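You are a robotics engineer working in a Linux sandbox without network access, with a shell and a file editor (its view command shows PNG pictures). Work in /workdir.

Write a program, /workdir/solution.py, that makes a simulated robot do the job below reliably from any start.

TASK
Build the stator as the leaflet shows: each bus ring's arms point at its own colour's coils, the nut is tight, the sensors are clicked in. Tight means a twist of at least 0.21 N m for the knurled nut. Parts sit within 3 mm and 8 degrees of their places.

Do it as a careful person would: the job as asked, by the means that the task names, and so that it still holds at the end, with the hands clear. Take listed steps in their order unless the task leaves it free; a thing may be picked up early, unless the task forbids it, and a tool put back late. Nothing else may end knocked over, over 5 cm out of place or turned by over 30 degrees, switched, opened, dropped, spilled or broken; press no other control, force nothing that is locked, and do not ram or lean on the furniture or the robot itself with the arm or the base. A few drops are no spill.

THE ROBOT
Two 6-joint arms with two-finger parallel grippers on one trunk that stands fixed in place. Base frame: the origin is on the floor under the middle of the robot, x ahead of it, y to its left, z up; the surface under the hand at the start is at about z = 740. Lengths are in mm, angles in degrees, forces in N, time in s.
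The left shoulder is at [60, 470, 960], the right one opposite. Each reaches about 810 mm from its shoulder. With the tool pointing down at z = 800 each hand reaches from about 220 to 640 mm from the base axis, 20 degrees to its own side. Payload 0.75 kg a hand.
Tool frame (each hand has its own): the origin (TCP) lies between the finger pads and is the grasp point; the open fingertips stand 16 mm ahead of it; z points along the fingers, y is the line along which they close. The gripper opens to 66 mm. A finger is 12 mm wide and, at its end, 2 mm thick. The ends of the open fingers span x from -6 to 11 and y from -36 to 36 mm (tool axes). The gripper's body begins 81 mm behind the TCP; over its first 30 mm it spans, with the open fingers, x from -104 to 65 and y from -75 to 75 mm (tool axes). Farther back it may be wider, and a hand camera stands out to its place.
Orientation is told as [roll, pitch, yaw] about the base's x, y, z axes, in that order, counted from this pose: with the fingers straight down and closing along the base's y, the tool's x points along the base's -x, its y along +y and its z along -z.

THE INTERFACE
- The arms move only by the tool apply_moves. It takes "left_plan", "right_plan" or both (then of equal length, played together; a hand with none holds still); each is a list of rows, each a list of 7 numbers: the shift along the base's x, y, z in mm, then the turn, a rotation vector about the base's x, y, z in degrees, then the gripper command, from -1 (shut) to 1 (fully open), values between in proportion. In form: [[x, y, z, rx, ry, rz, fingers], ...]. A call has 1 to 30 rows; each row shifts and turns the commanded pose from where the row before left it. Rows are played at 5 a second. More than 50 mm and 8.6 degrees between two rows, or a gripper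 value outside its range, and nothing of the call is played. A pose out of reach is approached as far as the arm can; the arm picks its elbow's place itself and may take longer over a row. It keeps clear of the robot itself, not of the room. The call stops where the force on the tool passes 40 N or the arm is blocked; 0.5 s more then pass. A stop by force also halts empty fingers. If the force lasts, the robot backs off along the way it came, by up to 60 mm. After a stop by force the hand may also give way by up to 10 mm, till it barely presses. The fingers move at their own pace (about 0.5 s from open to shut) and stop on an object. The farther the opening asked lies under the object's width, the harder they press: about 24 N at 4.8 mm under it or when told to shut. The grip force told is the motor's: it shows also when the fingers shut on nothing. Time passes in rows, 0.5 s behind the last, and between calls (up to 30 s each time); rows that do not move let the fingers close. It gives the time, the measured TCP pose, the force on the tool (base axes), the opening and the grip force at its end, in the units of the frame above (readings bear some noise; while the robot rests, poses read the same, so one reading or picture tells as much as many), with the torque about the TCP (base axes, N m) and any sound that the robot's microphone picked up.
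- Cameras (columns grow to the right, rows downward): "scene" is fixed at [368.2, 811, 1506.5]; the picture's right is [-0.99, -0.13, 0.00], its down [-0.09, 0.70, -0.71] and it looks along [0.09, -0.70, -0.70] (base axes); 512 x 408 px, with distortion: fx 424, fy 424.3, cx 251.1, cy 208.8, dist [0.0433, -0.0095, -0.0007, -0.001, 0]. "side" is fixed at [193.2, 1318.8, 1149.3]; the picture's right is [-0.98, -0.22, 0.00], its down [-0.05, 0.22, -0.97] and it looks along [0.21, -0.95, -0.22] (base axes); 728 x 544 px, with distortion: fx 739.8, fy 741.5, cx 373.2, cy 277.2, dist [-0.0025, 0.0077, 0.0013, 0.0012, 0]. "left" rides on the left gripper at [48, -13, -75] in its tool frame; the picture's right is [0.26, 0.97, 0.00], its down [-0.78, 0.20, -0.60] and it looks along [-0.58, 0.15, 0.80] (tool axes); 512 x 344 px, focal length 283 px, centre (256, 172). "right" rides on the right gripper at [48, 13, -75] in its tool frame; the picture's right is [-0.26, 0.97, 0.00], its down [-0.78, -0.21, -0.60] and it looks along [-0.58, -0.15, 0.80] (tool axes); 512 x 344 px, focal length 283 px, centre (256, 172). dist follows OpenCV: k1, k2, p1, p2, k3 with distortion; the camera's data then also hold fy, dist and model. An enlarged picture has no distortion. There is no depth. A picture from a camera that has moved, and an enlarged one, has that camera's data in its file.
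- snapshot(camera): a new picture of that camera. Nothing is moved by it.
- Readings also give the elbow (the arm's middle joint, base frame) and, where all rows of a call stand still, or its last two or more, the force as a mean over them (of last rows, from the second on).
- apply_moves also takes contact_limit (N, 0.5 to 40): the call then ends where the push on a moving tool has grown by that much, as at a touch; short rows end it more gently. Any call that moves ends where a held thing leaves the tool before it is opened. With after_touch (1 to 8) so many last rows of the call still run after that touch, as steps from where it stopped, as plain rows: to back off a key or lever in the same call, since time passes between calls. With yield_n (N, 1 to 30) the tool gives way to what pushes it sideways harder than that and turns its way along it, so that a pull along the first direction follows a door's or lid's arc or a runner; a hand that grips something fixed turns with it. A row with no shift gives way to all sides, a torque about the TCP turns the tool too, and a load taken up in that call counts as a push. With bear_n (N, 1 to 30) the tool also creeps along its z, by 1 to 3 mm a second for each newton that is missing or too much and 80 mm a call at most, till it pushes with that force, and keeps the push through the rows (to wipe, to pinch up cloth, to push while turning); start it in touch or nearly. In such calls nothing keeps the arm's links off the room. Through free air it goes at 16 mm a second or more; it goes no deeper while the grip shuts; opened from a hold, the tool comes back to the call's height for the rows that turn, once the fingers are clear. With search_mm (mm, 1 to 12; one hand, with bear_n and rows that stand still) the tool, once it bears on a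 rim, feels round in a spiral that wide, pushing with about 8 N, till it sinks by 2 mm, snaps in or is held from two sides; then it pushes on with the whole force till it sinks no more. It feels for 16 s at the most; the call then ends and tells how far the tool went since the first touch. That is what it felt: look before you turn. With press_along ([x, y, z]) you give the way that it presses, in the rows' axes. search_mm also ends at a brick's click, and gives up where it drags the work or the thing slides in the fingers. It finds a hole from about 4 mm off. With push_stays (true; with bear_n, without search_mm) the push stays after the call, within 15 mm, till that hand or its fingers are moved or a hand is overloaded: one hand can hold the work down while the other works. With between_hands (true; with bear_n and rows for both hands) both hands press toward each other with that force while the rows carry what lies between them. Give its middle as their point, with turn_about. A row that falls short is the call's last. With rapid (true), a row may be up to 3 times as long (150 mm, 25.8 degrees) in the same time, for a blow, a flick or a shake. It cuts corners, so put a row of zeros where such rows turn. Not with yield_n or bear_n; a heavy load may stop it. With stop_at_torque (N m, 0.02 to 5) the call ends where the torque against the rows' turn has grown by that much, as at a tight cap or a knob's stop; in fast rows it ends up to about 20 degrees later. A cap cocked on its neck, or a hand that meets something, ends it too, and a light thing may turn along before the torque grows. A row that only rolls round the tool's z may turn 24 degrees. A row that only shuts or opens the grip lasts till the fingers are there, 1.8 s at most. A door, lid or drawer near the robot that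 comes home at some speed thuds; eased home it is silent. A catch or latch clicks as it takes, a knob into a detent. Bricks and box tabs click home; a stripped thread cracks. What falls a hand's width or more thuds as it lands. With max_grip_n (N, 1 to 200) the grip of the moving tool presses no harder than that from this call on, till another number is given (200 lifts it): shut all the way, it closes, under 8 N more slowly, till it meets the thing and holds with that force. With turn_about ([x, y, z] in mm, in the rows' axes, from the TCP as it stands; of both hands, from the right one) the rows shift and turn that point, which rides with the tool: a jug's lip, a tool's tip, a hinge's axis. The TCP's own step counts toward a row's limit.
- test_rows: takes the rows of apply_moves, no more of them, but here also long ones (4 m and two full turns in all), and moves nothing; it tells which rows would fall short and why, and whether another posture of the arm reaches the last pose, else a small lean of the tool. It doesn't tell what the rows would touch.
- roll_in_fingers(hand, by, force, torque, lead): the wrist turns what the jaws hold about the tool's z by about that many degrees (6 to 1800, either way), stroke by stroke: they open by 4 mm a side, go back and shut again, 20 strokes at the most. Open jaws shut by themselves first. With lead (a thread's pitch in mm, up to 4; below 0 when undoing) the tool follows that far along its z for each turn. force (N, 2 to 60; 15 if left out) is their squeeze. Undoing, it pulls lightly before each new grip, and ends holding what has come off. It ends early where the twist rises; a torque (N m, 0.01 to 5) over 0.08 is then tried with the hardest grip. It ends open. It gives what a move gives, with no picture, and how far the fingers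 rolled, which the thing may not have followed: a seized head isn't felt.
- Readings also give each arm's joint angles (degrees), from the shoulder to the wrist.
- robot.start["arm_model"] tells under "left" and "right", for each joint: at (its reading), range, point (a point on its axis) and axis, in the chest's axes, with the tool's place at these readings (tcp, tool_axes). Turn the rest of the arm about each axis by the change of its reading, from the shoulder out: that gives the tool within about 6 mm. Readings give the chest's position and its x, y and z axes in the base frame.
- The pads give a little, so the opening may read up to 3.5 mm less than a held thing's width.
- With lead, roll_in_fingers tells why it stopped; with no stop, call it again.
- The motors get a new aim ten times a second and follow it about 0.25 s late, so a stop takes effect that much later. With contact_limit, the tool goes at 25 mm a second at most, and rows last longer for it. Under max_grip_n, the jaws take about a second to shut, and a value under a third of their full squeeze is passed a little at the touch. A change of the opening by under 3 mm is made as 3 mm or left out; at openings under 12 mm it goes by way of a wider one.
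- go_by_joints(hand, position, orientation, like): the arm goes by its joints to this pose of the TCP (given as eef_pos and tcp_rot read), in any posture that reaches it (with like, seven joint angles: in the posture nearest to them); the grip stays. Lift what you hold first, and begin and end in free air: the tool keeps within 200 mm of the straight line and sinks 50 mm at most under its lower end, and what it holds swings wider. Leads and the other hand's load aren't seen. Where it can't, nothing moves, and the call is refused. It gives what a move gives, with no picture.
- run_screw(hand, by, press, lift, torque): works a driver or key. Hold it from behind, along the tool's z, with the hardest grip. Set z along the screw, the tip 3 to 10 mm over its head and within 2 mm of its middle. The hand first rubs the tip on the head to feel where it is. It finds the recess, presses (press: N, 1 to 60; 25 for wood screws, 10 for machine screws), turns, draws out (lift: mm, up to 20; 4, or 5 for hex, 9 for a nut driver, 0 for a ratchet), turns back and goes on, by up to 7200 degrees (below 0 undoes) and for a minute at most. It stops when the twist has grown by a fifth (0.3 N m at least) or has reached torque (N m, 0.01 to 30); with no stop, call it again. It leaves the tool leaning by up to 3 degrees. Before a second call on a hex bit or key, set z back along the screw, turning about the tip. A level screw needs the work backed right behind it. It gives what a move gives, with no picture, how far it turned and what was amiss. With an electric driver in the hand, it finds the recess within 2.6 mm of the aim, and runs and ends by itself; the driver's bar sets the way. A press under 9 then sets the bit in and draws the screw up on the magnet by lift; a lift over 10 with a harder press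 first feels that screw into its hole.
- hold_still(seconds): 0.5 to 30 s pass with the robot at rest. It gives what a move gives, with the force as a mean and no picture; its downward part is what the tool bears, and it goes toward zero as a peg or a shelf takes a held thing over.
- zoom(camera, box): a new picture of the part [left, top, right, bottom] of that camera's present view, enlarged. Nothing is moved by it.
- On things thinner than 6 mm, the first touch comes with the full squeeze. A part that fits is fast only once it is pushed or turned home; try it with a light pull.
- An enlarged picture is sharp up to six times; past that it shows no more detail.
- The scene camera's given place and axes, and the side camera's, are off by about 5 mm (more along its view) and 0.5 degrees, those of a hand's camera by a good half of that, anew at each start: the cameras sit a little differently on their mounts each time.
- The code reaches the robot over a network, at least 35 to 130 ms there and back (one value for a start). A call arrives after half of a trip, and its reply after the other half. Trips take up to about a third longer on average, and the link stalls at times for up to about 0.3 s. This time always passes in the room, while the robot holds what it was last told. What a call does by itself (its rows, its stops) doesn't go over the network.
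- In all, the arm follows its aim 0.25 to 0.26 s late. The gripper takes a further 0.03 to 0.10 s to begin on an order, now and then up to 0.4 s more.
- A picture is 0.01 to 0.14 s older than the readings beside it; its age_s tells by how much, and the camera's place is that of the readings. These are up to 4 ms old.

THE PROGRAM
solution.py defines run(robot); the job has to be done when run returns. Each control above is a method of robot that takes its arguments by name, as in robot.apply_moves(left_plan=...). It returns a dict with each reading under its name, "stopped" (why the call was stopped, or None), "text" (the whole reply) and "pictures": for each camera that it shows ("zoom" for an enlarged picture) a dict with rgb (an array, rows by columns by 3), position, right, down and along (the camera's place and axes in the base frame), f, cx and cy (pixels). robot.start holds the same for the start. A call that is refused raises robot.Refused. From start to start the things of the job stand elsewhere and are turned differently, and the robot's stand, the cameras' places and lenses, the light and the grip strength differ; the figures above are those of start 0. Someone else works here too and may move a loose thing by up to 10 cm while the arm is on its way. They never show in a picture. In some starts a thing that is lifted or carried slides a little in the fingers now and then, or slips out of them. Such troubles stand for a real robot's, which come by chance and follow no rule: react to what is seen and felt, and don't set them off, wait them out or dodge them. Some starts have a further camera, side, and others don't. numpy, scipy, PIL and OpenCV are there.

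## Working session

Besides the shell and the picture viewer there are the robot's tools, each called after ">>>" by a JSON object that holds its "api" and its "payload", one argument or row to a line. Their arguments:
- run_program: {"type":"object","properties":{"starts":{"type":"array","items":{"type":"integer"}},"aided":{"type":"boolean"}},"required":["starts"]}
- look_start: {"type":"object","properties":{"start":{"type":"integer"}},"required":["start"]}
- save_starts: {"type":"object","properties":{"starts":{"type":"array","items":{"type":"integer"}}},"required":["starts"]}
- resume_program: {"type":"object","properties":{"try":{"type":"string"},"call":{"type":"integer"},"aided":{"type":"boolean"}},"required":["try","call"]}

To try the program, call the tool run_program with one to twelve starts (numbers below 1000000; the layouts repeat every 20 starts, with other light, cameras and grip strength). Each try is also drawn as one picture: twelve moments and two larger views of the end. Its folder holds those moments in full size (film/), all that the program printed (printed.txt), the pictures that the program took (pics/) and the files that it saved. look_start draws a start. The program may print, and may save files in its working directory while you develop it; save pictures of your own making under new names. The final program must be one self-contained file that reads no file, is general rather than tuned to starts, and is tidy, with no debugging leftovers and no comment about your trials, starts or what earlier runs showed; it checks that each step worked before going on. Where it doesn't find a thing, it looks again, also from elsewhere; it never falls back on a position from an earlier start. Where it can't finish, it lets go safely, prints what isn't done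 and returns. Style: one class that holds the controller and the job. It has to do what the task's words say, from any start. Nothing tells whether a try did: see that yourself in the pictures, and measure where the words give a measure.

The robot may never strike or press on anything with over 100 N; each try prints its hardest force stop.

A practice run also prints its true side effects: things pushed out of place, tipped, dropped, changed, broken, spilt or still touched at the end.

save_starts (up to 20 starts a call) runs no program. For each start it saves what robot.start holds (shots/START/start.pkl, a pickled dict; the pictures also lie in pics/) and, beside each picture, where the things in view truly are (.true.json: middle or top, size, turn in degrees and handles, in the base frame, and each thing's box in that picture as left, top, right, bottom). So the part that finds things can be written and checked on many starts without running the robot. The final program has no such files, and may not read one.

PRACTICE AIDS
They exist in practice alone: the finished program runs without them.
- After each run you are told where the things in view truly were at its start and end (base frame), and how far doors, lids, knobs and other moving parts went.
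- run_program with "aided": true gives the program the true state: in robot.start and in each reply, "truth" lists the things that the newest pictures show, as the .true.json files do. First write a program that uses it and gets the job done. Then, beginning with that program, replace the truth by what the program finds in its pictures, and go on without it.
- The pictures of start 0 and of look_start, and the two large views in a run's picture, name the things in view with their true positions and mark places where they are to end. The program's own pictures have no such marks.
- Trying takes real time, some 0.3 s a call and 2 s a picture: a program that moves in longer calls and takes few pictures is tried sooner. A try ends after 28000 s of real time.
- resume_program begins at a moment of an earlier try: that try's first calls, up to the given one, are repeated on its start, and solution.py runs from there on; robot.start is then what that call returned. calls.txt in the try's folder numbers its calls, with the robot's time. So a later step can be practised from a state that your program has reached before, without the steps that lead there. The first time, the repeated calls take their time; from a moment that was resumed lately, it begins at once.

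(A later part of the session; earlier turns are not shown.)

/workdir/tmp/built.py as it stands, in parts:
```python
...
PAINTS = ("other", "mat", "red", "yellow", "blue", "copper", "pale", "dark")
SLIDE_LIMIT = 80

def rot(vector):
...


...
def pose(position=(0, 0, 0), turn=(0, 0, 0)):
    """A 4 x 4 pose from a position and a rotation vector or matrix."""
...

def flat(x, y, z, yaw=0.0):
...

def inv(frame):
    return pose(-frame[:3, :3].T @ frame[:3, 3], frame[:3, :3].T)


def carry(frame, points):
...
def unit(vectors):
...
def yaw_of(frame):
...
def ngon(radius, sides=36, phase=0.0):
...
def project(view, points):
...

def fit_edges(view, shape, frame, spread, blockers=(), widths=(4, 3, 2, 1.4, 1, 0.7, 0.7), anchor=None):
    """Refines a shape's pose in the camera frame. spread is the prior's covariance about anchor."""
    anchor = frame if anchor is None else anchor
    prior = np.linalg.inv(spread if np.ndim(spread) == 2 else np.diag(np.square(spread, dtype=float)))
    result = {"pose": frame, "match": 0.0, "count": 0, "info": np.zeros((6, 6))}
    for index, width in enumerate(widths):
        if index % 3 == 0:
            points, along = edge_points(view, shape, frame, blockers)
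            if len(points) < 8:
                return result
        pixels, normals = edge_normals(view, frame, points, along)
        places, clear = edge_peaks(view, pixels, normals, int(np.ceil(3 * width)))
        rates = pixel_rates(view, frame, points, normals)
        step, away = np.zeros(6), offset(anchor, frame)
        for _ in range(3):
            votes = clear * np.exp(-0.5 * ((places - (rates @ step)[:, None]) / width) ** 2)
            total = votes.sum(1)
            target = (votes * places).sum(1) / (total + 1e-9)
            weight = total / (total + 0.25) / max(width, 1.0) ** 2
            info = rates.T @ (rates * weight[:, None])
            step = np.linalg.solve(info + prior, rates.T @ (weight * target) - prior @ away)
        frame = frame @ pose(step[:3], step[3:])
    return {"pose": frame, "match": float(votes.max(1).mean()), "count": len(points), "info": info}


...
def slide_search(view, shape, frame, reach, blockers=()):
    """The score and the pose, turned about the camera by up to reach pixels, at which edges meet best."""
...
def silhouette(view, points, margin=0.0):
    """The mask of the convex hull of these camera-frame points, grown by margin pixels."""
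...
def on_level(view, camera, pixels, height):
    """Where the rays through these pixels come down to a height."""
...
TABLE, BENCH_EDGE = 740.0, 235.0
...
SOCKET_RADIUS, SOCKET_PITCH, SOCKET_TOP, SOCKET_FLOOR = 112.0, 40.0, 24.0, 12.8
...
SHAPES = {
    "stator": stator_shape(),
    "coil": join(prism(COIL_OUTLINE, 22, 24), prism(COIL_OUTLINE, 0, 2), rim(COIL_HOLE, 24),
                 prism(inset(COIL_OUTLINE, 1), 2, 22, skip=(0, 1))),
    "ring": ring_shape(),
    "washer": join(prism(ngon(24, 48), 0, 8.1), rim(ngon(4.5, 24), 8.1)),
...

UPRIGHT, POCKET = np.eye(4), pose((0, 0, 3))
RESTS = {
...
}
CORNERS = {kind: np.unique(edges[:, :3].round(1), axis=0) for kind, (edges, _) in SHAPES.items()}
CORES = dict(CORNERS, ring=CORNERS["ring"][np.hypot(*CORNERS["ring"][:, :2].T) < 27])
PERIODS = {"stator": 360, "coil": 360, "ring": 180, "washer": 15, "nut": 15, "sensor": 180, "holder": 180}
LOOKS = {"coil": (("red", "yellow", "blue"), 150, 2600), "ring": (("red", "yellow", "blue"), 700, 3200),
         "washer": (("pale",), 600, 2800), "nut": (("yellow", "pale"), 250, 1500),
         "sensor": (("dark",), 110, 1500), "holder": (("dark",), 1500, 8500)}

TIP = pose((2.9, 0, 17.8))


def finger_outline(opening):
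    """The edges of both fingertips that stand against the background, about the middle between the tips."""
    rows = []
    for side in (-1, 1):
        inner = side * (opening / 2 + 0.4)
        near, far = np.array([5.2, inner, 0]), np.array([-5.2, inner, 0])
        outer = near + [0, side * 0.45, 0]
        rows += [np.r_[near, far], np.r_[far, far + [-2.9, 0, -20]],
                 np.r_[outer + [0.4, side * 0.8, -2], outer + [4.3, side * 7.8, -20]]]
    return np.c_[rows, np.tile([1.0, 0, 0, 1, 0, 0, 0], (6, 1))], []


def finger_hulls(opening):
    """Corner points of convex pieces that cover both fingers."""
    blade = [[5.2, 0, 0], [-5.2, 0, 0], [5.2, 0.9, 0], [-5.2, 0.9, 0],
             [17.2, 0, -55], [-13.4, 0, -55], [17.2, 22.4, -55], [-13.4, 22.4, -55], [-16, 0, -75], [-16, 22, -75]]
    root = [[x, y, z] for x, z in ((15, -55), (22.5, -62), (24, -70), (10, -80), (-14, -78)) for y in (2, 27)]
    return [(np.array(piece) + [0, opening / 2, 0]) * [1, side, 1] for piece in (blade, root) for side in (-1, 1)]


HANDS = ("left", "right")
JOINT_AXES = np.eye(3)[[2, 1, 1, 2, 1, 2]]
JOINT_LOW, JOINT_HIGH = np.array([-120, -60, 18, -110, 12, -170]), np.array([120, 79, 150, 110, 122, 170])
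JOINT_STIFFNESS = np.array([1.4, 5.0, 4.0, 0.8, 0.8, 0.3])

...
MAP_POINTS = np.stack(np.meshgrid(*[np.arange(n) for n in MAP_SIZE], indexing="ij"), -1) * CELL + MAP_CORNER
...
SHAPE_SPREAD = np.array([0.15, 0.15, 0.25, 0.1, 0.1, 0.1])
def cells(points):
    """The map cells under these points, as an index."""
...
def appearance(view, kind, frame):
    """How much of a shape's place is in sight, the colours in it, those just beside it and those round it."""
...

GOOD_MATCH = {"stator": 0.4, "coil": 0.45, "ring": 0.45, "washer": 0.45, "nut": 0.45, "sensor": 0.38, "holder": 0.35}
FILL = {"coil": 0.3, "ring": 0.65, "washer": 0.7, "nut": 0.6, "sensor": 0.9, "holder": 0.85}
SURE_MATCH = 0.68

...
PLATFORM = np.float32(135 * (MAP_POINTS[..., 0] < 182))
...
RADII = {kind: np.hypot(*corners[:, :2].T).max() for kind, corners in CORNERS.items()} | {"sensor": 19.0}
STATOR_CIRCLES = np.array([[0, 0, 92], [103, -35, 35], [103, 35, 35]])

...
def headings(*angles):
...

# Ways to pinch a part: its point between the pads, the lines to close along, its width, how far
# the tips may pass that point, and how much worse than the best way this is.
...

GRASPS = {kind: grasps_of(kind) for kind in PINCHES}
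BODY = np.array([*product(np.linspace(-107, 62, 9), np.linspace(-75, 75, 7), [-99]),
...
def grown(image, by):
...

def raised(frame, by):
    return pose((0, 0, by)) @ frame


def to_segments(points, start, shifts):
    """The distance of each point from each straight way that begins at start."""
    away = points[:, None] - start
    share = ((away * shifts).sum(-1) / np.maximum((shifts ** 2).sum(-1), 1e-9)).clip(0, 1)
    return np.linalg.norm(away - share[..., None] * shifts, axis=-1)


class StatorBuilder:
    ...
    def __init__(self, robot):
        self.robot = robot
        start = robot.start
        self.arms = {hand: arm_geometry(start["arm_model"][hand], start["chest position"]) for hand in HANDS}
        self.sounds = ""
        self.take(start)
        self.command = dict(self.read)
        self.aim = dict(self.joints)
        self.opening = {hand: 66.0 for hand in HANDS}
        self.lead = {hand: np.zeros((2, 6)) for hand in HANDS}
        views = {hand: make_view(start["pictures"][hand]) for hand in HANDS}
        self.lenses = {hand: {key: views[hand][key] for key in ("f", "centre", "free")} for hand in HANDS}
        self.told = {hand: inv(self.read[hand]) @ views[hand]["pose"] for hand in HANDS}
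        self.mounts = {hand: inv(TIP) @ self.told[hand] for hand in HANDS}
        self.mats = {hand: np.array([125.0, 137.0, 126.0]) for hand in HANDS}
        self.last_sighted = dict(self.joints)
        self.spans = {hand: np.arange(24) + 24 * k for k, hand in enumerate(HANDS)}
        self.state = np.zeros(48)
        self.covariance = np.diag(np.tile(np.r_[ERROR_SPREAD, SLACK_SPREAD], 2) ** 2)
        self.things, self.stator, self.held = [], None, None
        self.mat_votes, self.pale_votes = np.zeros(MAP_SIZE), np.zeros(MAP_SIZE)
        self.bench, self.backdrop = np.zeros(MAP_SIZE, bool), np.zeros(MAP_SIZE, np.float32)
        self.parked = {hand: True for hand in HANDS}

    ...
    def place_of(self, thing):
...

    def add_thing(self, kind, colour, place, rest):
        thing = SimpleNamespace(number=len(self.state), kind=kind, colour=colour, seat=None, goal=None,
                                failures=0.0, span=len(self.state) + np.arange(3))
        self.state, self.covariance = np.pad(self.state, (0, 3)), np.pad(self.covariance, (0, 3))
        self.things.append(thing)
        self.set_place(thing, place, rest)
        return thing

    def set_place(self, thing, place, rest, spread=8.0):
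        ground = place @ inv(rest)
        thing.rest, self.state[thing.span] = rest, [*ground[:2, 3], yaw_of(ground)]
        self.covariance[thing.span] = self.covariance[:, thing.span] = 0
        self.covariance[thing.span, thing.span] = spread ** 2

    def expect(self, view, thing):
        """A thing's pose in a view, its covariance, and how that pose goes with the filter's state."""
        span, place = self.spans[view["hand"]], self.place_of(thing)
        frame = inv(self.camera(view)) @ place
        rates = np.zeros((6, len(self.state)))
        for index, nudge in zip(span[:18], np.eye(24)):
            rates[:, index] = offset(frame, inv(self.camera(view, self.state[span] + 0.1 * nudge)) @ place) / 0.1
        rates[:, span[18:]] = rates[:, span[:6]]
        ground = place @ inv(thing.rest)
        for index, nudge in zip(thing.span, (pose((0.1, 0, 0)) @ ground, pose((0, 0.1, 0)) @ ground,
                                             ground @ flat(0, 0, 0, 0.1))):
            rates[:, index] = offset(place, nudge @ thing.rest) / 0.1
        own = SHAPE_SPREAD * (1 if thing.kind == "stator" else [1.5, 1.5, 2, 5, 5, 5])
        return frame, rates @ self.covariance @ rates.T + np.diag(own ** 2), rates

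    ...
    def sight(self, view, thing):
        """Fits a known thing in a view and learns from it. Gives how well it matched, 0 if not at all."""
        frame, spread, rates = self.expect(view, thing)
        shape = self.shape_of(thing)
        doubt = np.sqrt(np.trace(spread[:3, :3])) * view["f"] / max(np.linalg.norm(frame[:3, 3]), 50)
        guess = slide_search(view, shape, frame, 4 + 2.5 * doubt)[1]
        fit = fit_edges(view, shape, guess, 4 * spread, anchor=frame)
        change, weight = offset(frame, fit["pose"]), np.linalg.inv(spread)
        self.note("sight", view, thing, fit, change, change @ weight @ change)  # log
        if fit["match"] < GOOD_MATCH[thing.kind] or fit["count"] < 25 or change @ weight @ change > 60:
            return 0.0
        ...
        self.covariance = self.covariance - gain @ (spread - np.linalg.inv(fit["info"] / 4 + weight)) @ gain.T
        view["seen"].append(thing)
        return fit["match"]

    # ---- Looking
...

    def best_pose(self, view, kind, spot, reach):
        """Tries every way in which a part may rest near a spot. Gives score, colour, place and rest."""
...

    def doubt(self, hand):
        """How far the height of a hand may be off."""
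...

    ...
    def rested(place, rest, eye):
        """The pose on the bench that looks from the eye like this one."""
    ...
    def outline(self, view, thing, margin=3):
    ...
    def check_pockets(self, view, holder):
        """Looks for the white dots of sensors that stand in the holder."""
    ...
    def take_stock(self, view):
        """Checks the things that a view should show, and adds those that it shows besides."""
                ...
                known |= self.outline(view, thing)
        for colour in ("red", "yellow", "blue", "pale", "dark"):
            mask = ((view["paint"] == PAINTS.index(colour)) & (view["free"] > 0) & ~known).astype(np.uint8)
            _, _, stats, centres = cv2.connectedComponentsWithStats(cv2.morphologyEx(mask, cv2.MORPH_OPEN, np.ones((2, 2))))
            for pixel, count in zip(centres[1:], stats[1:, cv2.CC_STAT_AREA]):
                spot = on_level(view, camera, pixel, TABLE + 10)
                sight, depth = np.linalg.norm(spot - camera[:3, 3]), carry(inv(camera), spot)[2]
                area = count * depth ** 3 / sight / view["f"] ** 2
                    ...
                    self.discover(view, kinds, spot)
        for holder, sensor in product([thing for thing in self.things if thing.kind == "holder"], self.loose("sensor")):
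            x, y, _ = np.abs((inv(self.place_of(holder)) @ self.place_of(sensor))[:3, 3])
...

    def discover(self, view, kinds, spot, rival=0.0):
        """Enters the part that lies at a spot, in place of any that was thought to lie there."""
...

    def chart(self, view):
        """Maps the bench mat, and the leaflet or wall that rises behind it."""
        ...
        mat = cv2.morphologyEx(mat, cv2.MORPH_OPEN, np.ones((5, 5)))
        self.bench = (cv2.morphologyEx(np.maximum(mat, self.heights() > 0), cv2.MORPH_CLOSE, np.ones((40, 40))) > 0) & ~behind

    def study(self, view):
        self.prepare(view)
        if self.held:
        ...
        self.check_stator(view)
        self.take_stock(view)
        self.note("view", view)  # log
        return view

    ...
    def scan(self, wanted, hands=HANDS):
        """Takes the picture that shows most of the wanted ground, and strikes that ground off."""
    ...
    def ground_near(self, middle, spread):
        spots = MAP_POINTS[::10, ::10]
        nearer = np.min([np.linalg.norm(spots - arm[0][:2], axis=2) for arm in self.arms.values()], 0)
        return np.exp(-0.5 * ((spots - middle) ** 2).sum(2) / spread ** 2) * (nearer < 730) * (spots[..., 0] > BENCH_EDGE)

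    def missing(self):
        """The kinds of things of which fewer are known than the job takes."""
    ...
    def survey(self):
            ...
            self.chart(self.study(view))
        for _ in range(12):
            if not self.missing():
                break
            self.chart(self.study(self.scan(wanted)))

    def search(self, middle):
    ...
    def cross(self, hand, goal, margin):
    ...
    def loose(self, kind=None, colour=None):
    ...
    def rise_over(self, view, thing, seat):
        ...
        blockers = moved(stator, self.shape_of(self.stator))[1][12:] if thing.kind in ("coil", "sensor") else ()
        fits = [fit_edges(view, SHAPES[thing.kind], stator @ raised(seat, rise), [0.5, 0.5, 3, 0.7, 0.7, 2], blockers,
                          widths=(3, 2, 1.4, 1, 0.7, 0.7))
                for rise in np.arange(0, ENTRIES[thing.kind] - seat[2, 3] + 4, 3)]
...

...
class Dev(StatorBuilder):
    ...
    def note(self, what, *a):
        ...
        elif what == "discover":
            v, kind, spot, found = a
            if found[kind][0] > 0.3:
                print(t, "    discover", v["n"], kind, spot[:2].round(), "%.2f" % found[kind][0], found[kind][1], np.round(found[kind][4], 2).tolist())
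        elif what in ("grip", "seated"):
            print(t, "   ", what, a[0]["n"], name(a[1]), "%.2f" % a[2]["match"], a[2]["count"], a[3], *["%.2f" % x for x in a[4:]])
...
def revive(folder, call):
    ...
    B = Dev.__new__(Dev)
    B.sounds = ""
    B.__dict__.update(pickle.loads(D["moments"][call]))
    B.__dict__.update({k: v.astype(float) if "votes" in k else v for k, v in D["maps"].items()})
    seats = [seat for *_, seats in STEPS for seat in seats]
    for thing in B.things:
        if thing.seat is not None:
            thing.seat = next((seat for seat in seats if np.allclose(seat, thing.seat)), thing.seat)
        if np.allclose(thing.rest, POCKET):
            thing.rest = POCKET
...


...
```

```bash
cd /workdir && cp -r dev tmp/dev_024 && cat > tmp/ed.py <<'E'
def sub(f,old,new,count=1):
    p='/workdir/dev/'+f+'.py'; s=open(p).read()
    assert s.count(old)>=1,(f,old)
    assert count!=1 or s.count(old)==1,(f,old,s.count(old))
    open(p,'w').write(s.replace(old,new))
def between(f,start,end,new):
    p='/workdir/dev/'+f+'.py'; s=open(p).read()
    assert s.count(start)==1,(f,start,s.count(start))
    i=s.index(start); j=s.index(end,i) if end else len(s)
    open(p,'w').write(s[:i]+new+s[j:])
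E
cat > tmp/e1.py <<'E'
from ed import *
between('models','UPRIGHT, POCKET =','PERIODS =','''CORNERS = {kind: np.unique(edges[:, :3].round(1), axis=0) for kind, (edges, _) in SHAPES.items()}
CORES = dict(CORNERS, ring=CORNERS["ring"][np.hypot(*CORNERS["ring"][:, :2].T) < 27])
MIDDLES = {kind: (corners.min(0) + corners.max(0)) / 2 for kind, corners in CORNERS.items()}


def leaning(kind, up):
    """The pose of a part with its middle at the origin and this direction of its own pointing up."""
    axis = unit(np.cross(up, (0, 0, 1)) + [0, 1e-6, 0])
    return pose(turn=axis * np.degrees(np.arccos(unit(up)[2]))) @ pose(-MIDDLES[kind])


def resting(kind, up):
    lean = leaning(kind, up)
    return raised(lean, -carry(lean, CORNERS[kind])[:, 2].min())


def directions(count):
    """So many directions, spread evenly."""
    heights = np.linspace(1, -1, count)
    angles = np.pi * (3 - np.sqrt(5)) * np.arange(count)
    return np.c_[np.sqrt(1 - heights ** 2)[:, None] * np.c_[np.cos(angles), np.sin(angles)], heights]


# The faces on which a part can lie, the usual ones first, and the ways it may lean after a fall.
UPRIGHT, POCKET = np.eye(4), pose((0, 0, 3))
OTHER_UPS = {"coil": [(0.26, -0.966, 0), (-1, 0, 0), (1, 0, 0)], "washer": [(1, 0, 0)], "nut": [(1, 0, 0), (0, 0, -1)],
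             "sensor": [(-1, 0, 0.035), (0, 1, 0.04)]}
RESTS = {kind: [UPRIGHT] + [resting(kind, up) for up in OTHER_UPS.get(kind, [])] for kind in SHAPES}
USUAL_RESTS = {kind: rests if kind == "sensor" else rests[:1] for kind, rests in RESTS.items()}
SPHERE, MERIDIAN = directions(110), np.c_[ngon(1, 24)[:13, 1], np.zeros(13), ngon(1, 24)[:13, 0]]
LEANS = {kind: [leaning(kind, up) for up in ups] for kind, ups in (
    ("coil", SPHERE[SPHERE[:, 2] > -0.05]), ("ring", SPHERE[SPHERE[:, 2] > 0.6]), ("washer", MERIDIAN[:7]),
    ("nut", MERIDIAN), ("sensor", SPHERE[SPHERE[:, 0] > -0.05]))}
''')
between('plan','def raised(frame, by):','def to_segments','')
sub('vis','''def inv(frame):''','''def raised(frame, by):
    return pose((0, 0, by)) @ frame


def inv(frame):''')
between('plan','# Ways to pinch','GRASPS =','''def askew(*angles):
    """Lines across a lying sensor that are so far off square."""
    return [line for angle in angles for line in (rot((angle, 0, 0))[:, 1], rot((0, angle, 0))[:, 0])]


# Ways to pinch a part: its point between the pads, the lines to close along, its width, how far the tips may
# pass that point, and how much worse than the best way this is. A rough pinch only serves to fetch a part nearer.
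ROUGH = 1.5
PINCHES = {
    "coil": [((0, 0, 12), headings(0), 42, 3, 0.0), ((0, 0, 12), headings(90), 44, 1, 0.6),
             ((0, 0, 12), [(0, 0, 1)], 24, 6, 0.3)],
    "ring": [((0, 0, 4.5), headings(90), 52, 3, 0.0), ((0, 0, 4.5), headings(48, 69, 111, 132), 52, 3, 0.2)],
    "washer": [((0, 0, 4), headings(*range(0, 180, 30)), 48, 2.5, 0.0)],
    "nut": [((0, 0, 9.5), headings(*range(0, 180, 30)), 32, 5, 0.0)],
    "sensor": [((0, 0, 27), headings(90), 15.8, 4, 0.0), ((0, 0, 27), headings(0), 11.4, 4, 0.1),
               ((0, 0, 17), [(0, 0, 1)], 33.9, 4, 0.4), ((0, 0, 17), askew(-18, 18), 26, 4, ROUGH),
               ((0, 0, 17), askew(-72, -36, 36, 72), 37, 4, ROUGH + 0.5)],
}
NARROWEST = {kind: 0.68 * min(pinch[2] for pinch in pinches) for kind, pinches in PINCHES.items()}


def grasps_of(kind):
    """Fingertip poses in a part's frame that suit one of its rests, with widths, costs and the slant they bear."""
    grasps = []
    for rest, (middle, lines, width, depth, cost) in product(RESTS[kind], PINCHES[kind]):
        up, height, slant = rest[2, :3], carry(rest, middle)[2], 0.35 if cost < ROUGH else 0.1
        tilts = range(-50, 51, 10) if cost < ROUGH else (-50, -40, 40)
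        for line, flip, tilt in product(np.array(lines, float), (1, -1), tilts):
            if abs(line @ up) < slant:
                along = rot(flip * line * tilt) @ unit(line * (line @ up) - up)
                axes = np.c_[np.cross(flip * line, along), flip * line, along]
                lowest = 5.2 * abs(axes[:, 0] @ up) + (width / 2 + 7) * abs(line @ up)
                beyond = min(depth, (height - 1.5 - lowest) / -(along @ up))
                aside = TIP[0, 3] if kind == "nut" else 0
                grasps.append(SimpleNamespace(pose=pose(middle, axes) @ pose((aside, 0, beyond)), width=width, cost=cost,
                                              slant=slant, final=along[2] < -0.9999 and cost < 0.3))
    return grasps


''')
sub('plan','''STATOR_CIRCLES =''','''SPOTS = MAP_POINTS[::10, ::10]
CARRY_STEP, BOWS = 22.0, np.vstack([np.zeros(2), ngon(40, 8), ngon(85, 8)])
STATOR_CIRCLES =''')

# ---- perception
sub('see','SURE_MATCH = 0.68','''SURE_MATCH, ODD_PENALTY = 0.68, 0.07''')
sub('see','''GOOD_MATCH = {''','''def likeness(view, kind, fit, on_mat):
    """How much a fitted shape looks like the part itself, and the colour that it has."""
    shown, inside, beside, around = appearance(view, kind, fit["pose"])
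    if shown < 0.55 or fit["count"] < 16:
        return 0.0, None
    colour = max(LOOKS[kind][0], key=inside.get)
    unfilled, crowded = max(1 - inside[colour] / FILL[kind], 0), max(0.5 - around["mat"], 0)
    return fit["match"] - 0.5 * unfilled - 0.5 * beside[colour] - on_mat * crowded, colour


def patches(view, camera, colour, known):
    """The middles of the patches of a colour that lie within sight on the bench, with their areas."""
    mask = ((view["paint"] == PAINTS.index(colour)) & (view["free"] > 0) & ~known).astype(np.uint8)
    _, _, stats, centres = cv2.connectedComponentsWithStats(cv2.morphologyEx(mask, cv2.MORPH_OPEN, np.ones((2, 2))))
    for count, pixel in sorted(zip(stats[1:, cv2.CC_STAT_AREA], centres[1:].tolist()), reverse=True):
        spot = on_level(view, camera, np.array(pixel), TABLE + 10)
        sight, depth = np.linalg.norm(spot - camera[:3, 3]), carry(inv(camera), spot)[2]
        if spot[0] > BENCH_EDGE and sight < min(600, 3.0 * (camera[2, 3] - TABLE)):
            yield spot, count * depth ** 3 / sight / view["f"] ** 2


GOOD_MATCH = {''')
between('cls_see','    def add_thing','    def expect','''    def add_thing(self, kind, colour, place, rest):
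        thing = SimpleNamespace(number=len(self.state), kind=kind, colour=colour, seat=None, goal=None, match=0.0,
                                failures=0.0, drives=0, span=len(self.state) + np.arange(3))
        self.state, self.covariance = np.pad(self.state, (0, 3)), np.pad(self.covariance, (0, 3))
        self.things.append(thing)
        self.set_place(thing, place, rest)
        return thing

    def set_place(self, thing, place, rest, spread=8.0):
        """Enters where a thing lies. Without a rest, it has tumbled and may lean anyhow."""
        thing.tumbled = rest is None
        thing.rest = pose(-np.r_[place[:2, 3], TABLE]) @ place if thing.tumbled else rest
        ground = place @ inv(thing.rest)
        self.state[thing.span] = [*ground[:2, 3], yaw_of(ground)]
        self.covariance[thing.span] = self.covariance[:, thing.span] = 0
        self.covariance[thing.span, thing.span] = spread ** 2

''')
sub('cls_see','''        own = SHAPE_SPREAD * (1 if thing.kind == "stator" else [1.5, 1.5, 2, 5, 5, 5])
''','''        own = SHAPE_SPREAD * (1 if thing is self.stator else [1.5, 1.5, 2, 5, 5, 5]) + 4 * thing.tumbled
''')
sub('cls_see','''        view["seen"].append(thing)
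        return fit["match"]
''','''        if thing.tumbled:
            self.set_place(thing, self.camera(view) @ fit["pose"], None, 2.0)
        view["seen"].append(thing)
        thing.match = fit["match"]
        return fit["match"]
''')
between('cls_see','    def best_pose','    def doubt','''    def best_pose(self, view, kind, spot):
        """Tries the usual ways in which a part rests near a spot. Gives score, colour, place and rest."""
        camera, shape, results = self.camera(view), SHAPES[kind], []
        pixel, height = project(view, carry(inv(camera), spot)), 1 + self.doubt(view["hand"])
        reach = (30 if kind == "holder" else 14) * view["f"] / np.linalg.norm(spot - camera[:3, 3])
        for rest in USUAL_RESTS[kind]:
            x, y, _ = on_level(view, camera, pixel, TABLE + 0.7 * carry(rest, CORES[kind])[:, 2].max())
            tries = [slide_search(view, shape, inv(camera) @ flat(x, y, TABLE, yaw) @ rest, reach)
                     for yaw in range(0, PERIODS[kind] if rest[2, 2] > 0.9 else 360, 15)]
            turn = np.kron(np.eye(2), rest[:3, :3])
            spread = turn.T @ np.diag(np.square([6, 6, height, 0.7, 0.7, 10])) @ turn
            for _, frame in sorted(tries, key=lambda one: -one[0])[:3]:
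                fit = fit_edges(view, shape, inv(camera) @ self.rested(camera @ frame, rest, camera[:3, 3]), spread, SHARP)
                results.append((*likeness(view, kind, fit, True), self.rested(camera @ fit["pose"], rest, camera[:3, 3]), rest))
        return max(results, key=lambda result: result[0])

    def tumbled_pose(self, view, kind, spot):
        """Like best_pose, for a part that may have fallen anyhow, also onto other things."""
        camera, shape, results = self.camera(view), SHAPES[kind], []
        pixel, half = project(view, carry(inv(camera), spot)), 4 + MIDDLES[kind].max() / 2
        ray = np.array([on_level(view, camera, pixel, TABLE + level) for level in np.arange(90 + half, half - 1, -3)])
        under = grown(self.heights(*self.loose()), 6)[cells(ray)] + TABLE + half + 0.1 >= ray[:, 2]
        middle = ray[np.argmax(under & (ray[:, 2] < camera[2, 3] - 30))]
        reach = 18 * view["f"] / np.linalg.norm(middle - camera[:3, 3])
        tries = [slide_search(view, shape, inv(camera) @ flat(*middle, yaw) @ lean, reach)
                 for lean in LEANS[kind] for yaw in range(0, 360, 18)]
        for _, frame in sorted(tries, key=lambda one: -one[0])[:30]:
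            for _ in range(2):
                fit = fit_edges(view, shape, frame, [5, 5, 5, 10, 10, 10], SHARP)
                frame = fit["pose"]
            score, colour = likeness(view, kind, fit, False)
            sunk = max(TABLE - 2 - carry(camera @ frame, CORNERS[kind])[:, 2].min(), 0)
            results.append((score - ODD_PENALTY - sunk / 60, colour, camera @ frame, None))
        return max(results, key=lambda result: result[0])

''')
sub('vis','def fit_edges(view, shape, frame, spread, blockers=(), widths=(4, 3, 2, 1.4, 1, 0.7, 0.7), anchor=None):','def fit_edges(view, shape, frame, spread, widths=(4, *SHARP), blockers=(), anchor=None):')
sub('vis','SLIDE_LIMIT = 80','SLIDE_LIMIT, SHARP = 80, (3, 2, 1.4, 1, 0.7, 0.7)')
sub('cls_job','''[0.5, 0.5, 3, 0.7, 0.7, 2], blockers,
                          widths=(3, 2, 1.4, 1, 0.7, 0.7))''','''[0.5, 0.5, 3, 0.7, 0.7, 2], SHARP, blockers)''')
between('cls_see','        for colour in ("red", "yellow", "blue", "pale", "dark"):','        for holder, sensor','''        for colour in ("red", "yellow", "blue", "pale", "dark"):
            for spot, area in patches(view, camera, colour, known):
                kinds = [kind for kind, (colours, low, high) in LOOKS.items() if colour in colours and low < area < high]
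                if kinds:
                    self.discover(view, kinds, spot)
''')
between('cls_see','    def discover','    def chart','''    def discover(self, view, kinds, spot, rival=0.0, fallen=False):
        """Enters the part that lies at a spot, in place of any that was thought to lie there."""
        found = [(kind, *self.best_pose(view, kind, spot)) for kind in kinds]
        if fallen and found[0][1] < SURE_MATCH - ODD_PENALTY:
            found.append((kinds[0], *self.tumbled_pose(view, kinds[0], spot)))
        kind, score, colour, place, rest = max(found, key=lambda one: one[1])
        self.note("discover", view, spot, found)  # log
        colour = colour if kind in ("coil", "ring") else None
        near = [thing for thing in self.things if thing not in (self.stator, self.held)
                and np.linalg.norm(carry(self.place_of(thing), MIDDLES[thing.kind]) - carry(place, MIDDLES[kind])) < 18
                and (rest is not None or (thing.kind, thing.colour) == (kind, colour))]
        if score < max(0.42, rival + 0.03) or any(thing.seat is not None or (thing.kind != kind and thing in view["seen"])
                                                 for thing in near):
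            return
        self.things = [thing for thing in self.things if thing not in near]
        thing = self.add_thing(kind, colour, place, rest)
        if self.sight(view, thing) and kind == "holder":
            self.check_pockets(view, thing)

    def hunt(self, view):
        """Looks for the missing parts by their colours, however and on whatever they lie."""
        camera = self.camera(view)
        for kind, colour in self.missing():
            for shade in [colour] if colour else LOOKS.get(kind, [()])[0]:
                known = np.zeros(view["free"].shape, bool)
                for thing in self.things:
                    if thing is self.stator:
                        for piece in STATOR_PIECES.get(shade, []):
                            known |= silhouette(view, carry(inv(camera) @ self.place_of(thing), piece), 2)
                    elif shade in ([thing.colour] if thing.colour else LOOKS[thing.kind][0]):
                        known |= self.outline(view, thing, 2)
                spots = [spot for spot, area in patches(view, camera, shade, known)
                         if 0.6 * LOOKS[kind][1] < area < 1.3 * LOOKS[kind][2]
                         and sum(np.linalg.norm(spot[:2] - other) < 25 for other in self.refuted) < 2]
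                for spot in spots[:3]:
                    if (kind, colour) in self.missing():
                        self.discover(view, [kind], spot, fallen=True)

''')
sub('models','''PERIODS =''','''STATOR_PIECES = {"pale": [CORNERS["stator"][(CORNERS["stator"][:, 0] > 93) & (CORNERS["stator"][:, 2] < 13)]],
                 "dark": [CORNERS["stator"][np.hypot(*CORNERS["stator"][:, :2].T) < 93]]
                 + [np.array([*product((103, 121), (y - 11, y + 11), (13, SOCKET_TOP))]) for y in (-40, 0, 40)]}
PERIODS =''')
sub('cls_see','''        self.bench = (cv2.morphologyEx(np.maximum(mat, self.heights() > 0), cv2.MORPH_CLOSE, np.ones((40, 40))) > 0) & ~behind
''','''        mat[(self.heights() > 0) & (PLATFORM == 0)] = 1
        self.bench = (cv2.morphologyEx(mat, cv2.MORPH_CLOSE, np.ones((40, 40))) > 0) & ~behind
''')
sub('cls_see','''    def study(self, view):
''','''    def study(self, view, hunt=False):
''')
sub('cls_see','''        self.take_stock(view)
''','''        if hunt:
            self.hunt(view)
        self.take_stock(view)
''')
sub('cls_see','''        spots = MAP_POINTS[::10, ::10]
        nearer = np.min([np.linalg.norm(spots - arm[0][:2], axis=2) for arm in self.arms.values()], 0)
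        return np.exp(-0.5 * ((spots - middle) ** 2).sum(2) / spread ** 2) * (nearer < 730) * (spots[..., 0] > BENCH_EDGE)
''','''        within = (self.ranges(SPOTS).min(0) < 740) & (SPOTS[..., 0] > BENCH_EDGE)
        return np.exp(-0.5 * ((SPOTS - middle) ** 2).sum(2) / spread ** 2) * within

    def ranges(self, spots):
        """How far these spots lie from each shoulder."""
        return np.array([np.linalg.norm(spots - self.arms[hand][0][:2], axis=-1) for hand in HANDS])
''')
sub('cls_see','''        for _ in range(12):
            if not self.missing():
                break
            self.chart(self.study(self.scan(wanted)))
''','''        for _ in range(8):
            if not self.missing():
                break
            self.chart(self.study(self.scan(wanted), hunt=True))
''')
sub('cls_see','''            self.study(self.scan(wanted))
            if not''','''            self.chart(self.study(self.scan(wanted), hunt=True))
            if not''')
sub('cls_see','''        self.things, self.stator, self.held = [], None, None
''','''        self.things, self.refuted, self.stator, self.held = [], [], None, None
''')
sub('devmain','''            v, kind, spot, found = a
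            if found[kind][0] > 0.3:
                print(t, "    discover", v["n"], kind, spot[:2].round(), "%.2f" % found[kind][0], found[kind][1], np.round(found[kind][4], 2).tolist())
''','''            v, spot, found = a
            if max(f[1] for f in found) > 0.3 or found[-1][4] is None:
                print(t, "    discover", v["n"], spot[:2].round(), *["%s %s %.2f%s" % (f[0], f[2], f[1], "" if f[4] is not None else " tumbled %s up %s" % (f[3][:3, 3].round(), f[3][2, :3])) for f in found])
''')
sub('devmain','''    B.sounds = ""
''','''    B.sounds, B.refuted = "", []
''')
sub('devmain','''    for thing in B.things:
        if thing.seat is not None:''','''    for thing in B.things:
        for k, v in dict(tumbled=False, match=0.7, drives=0).items():
            thing.__dict__.setdefault(k, v)
        if thing.seat is not None:''')
E
cd tmp && python3 e1.py
```

```text
(no output)
```

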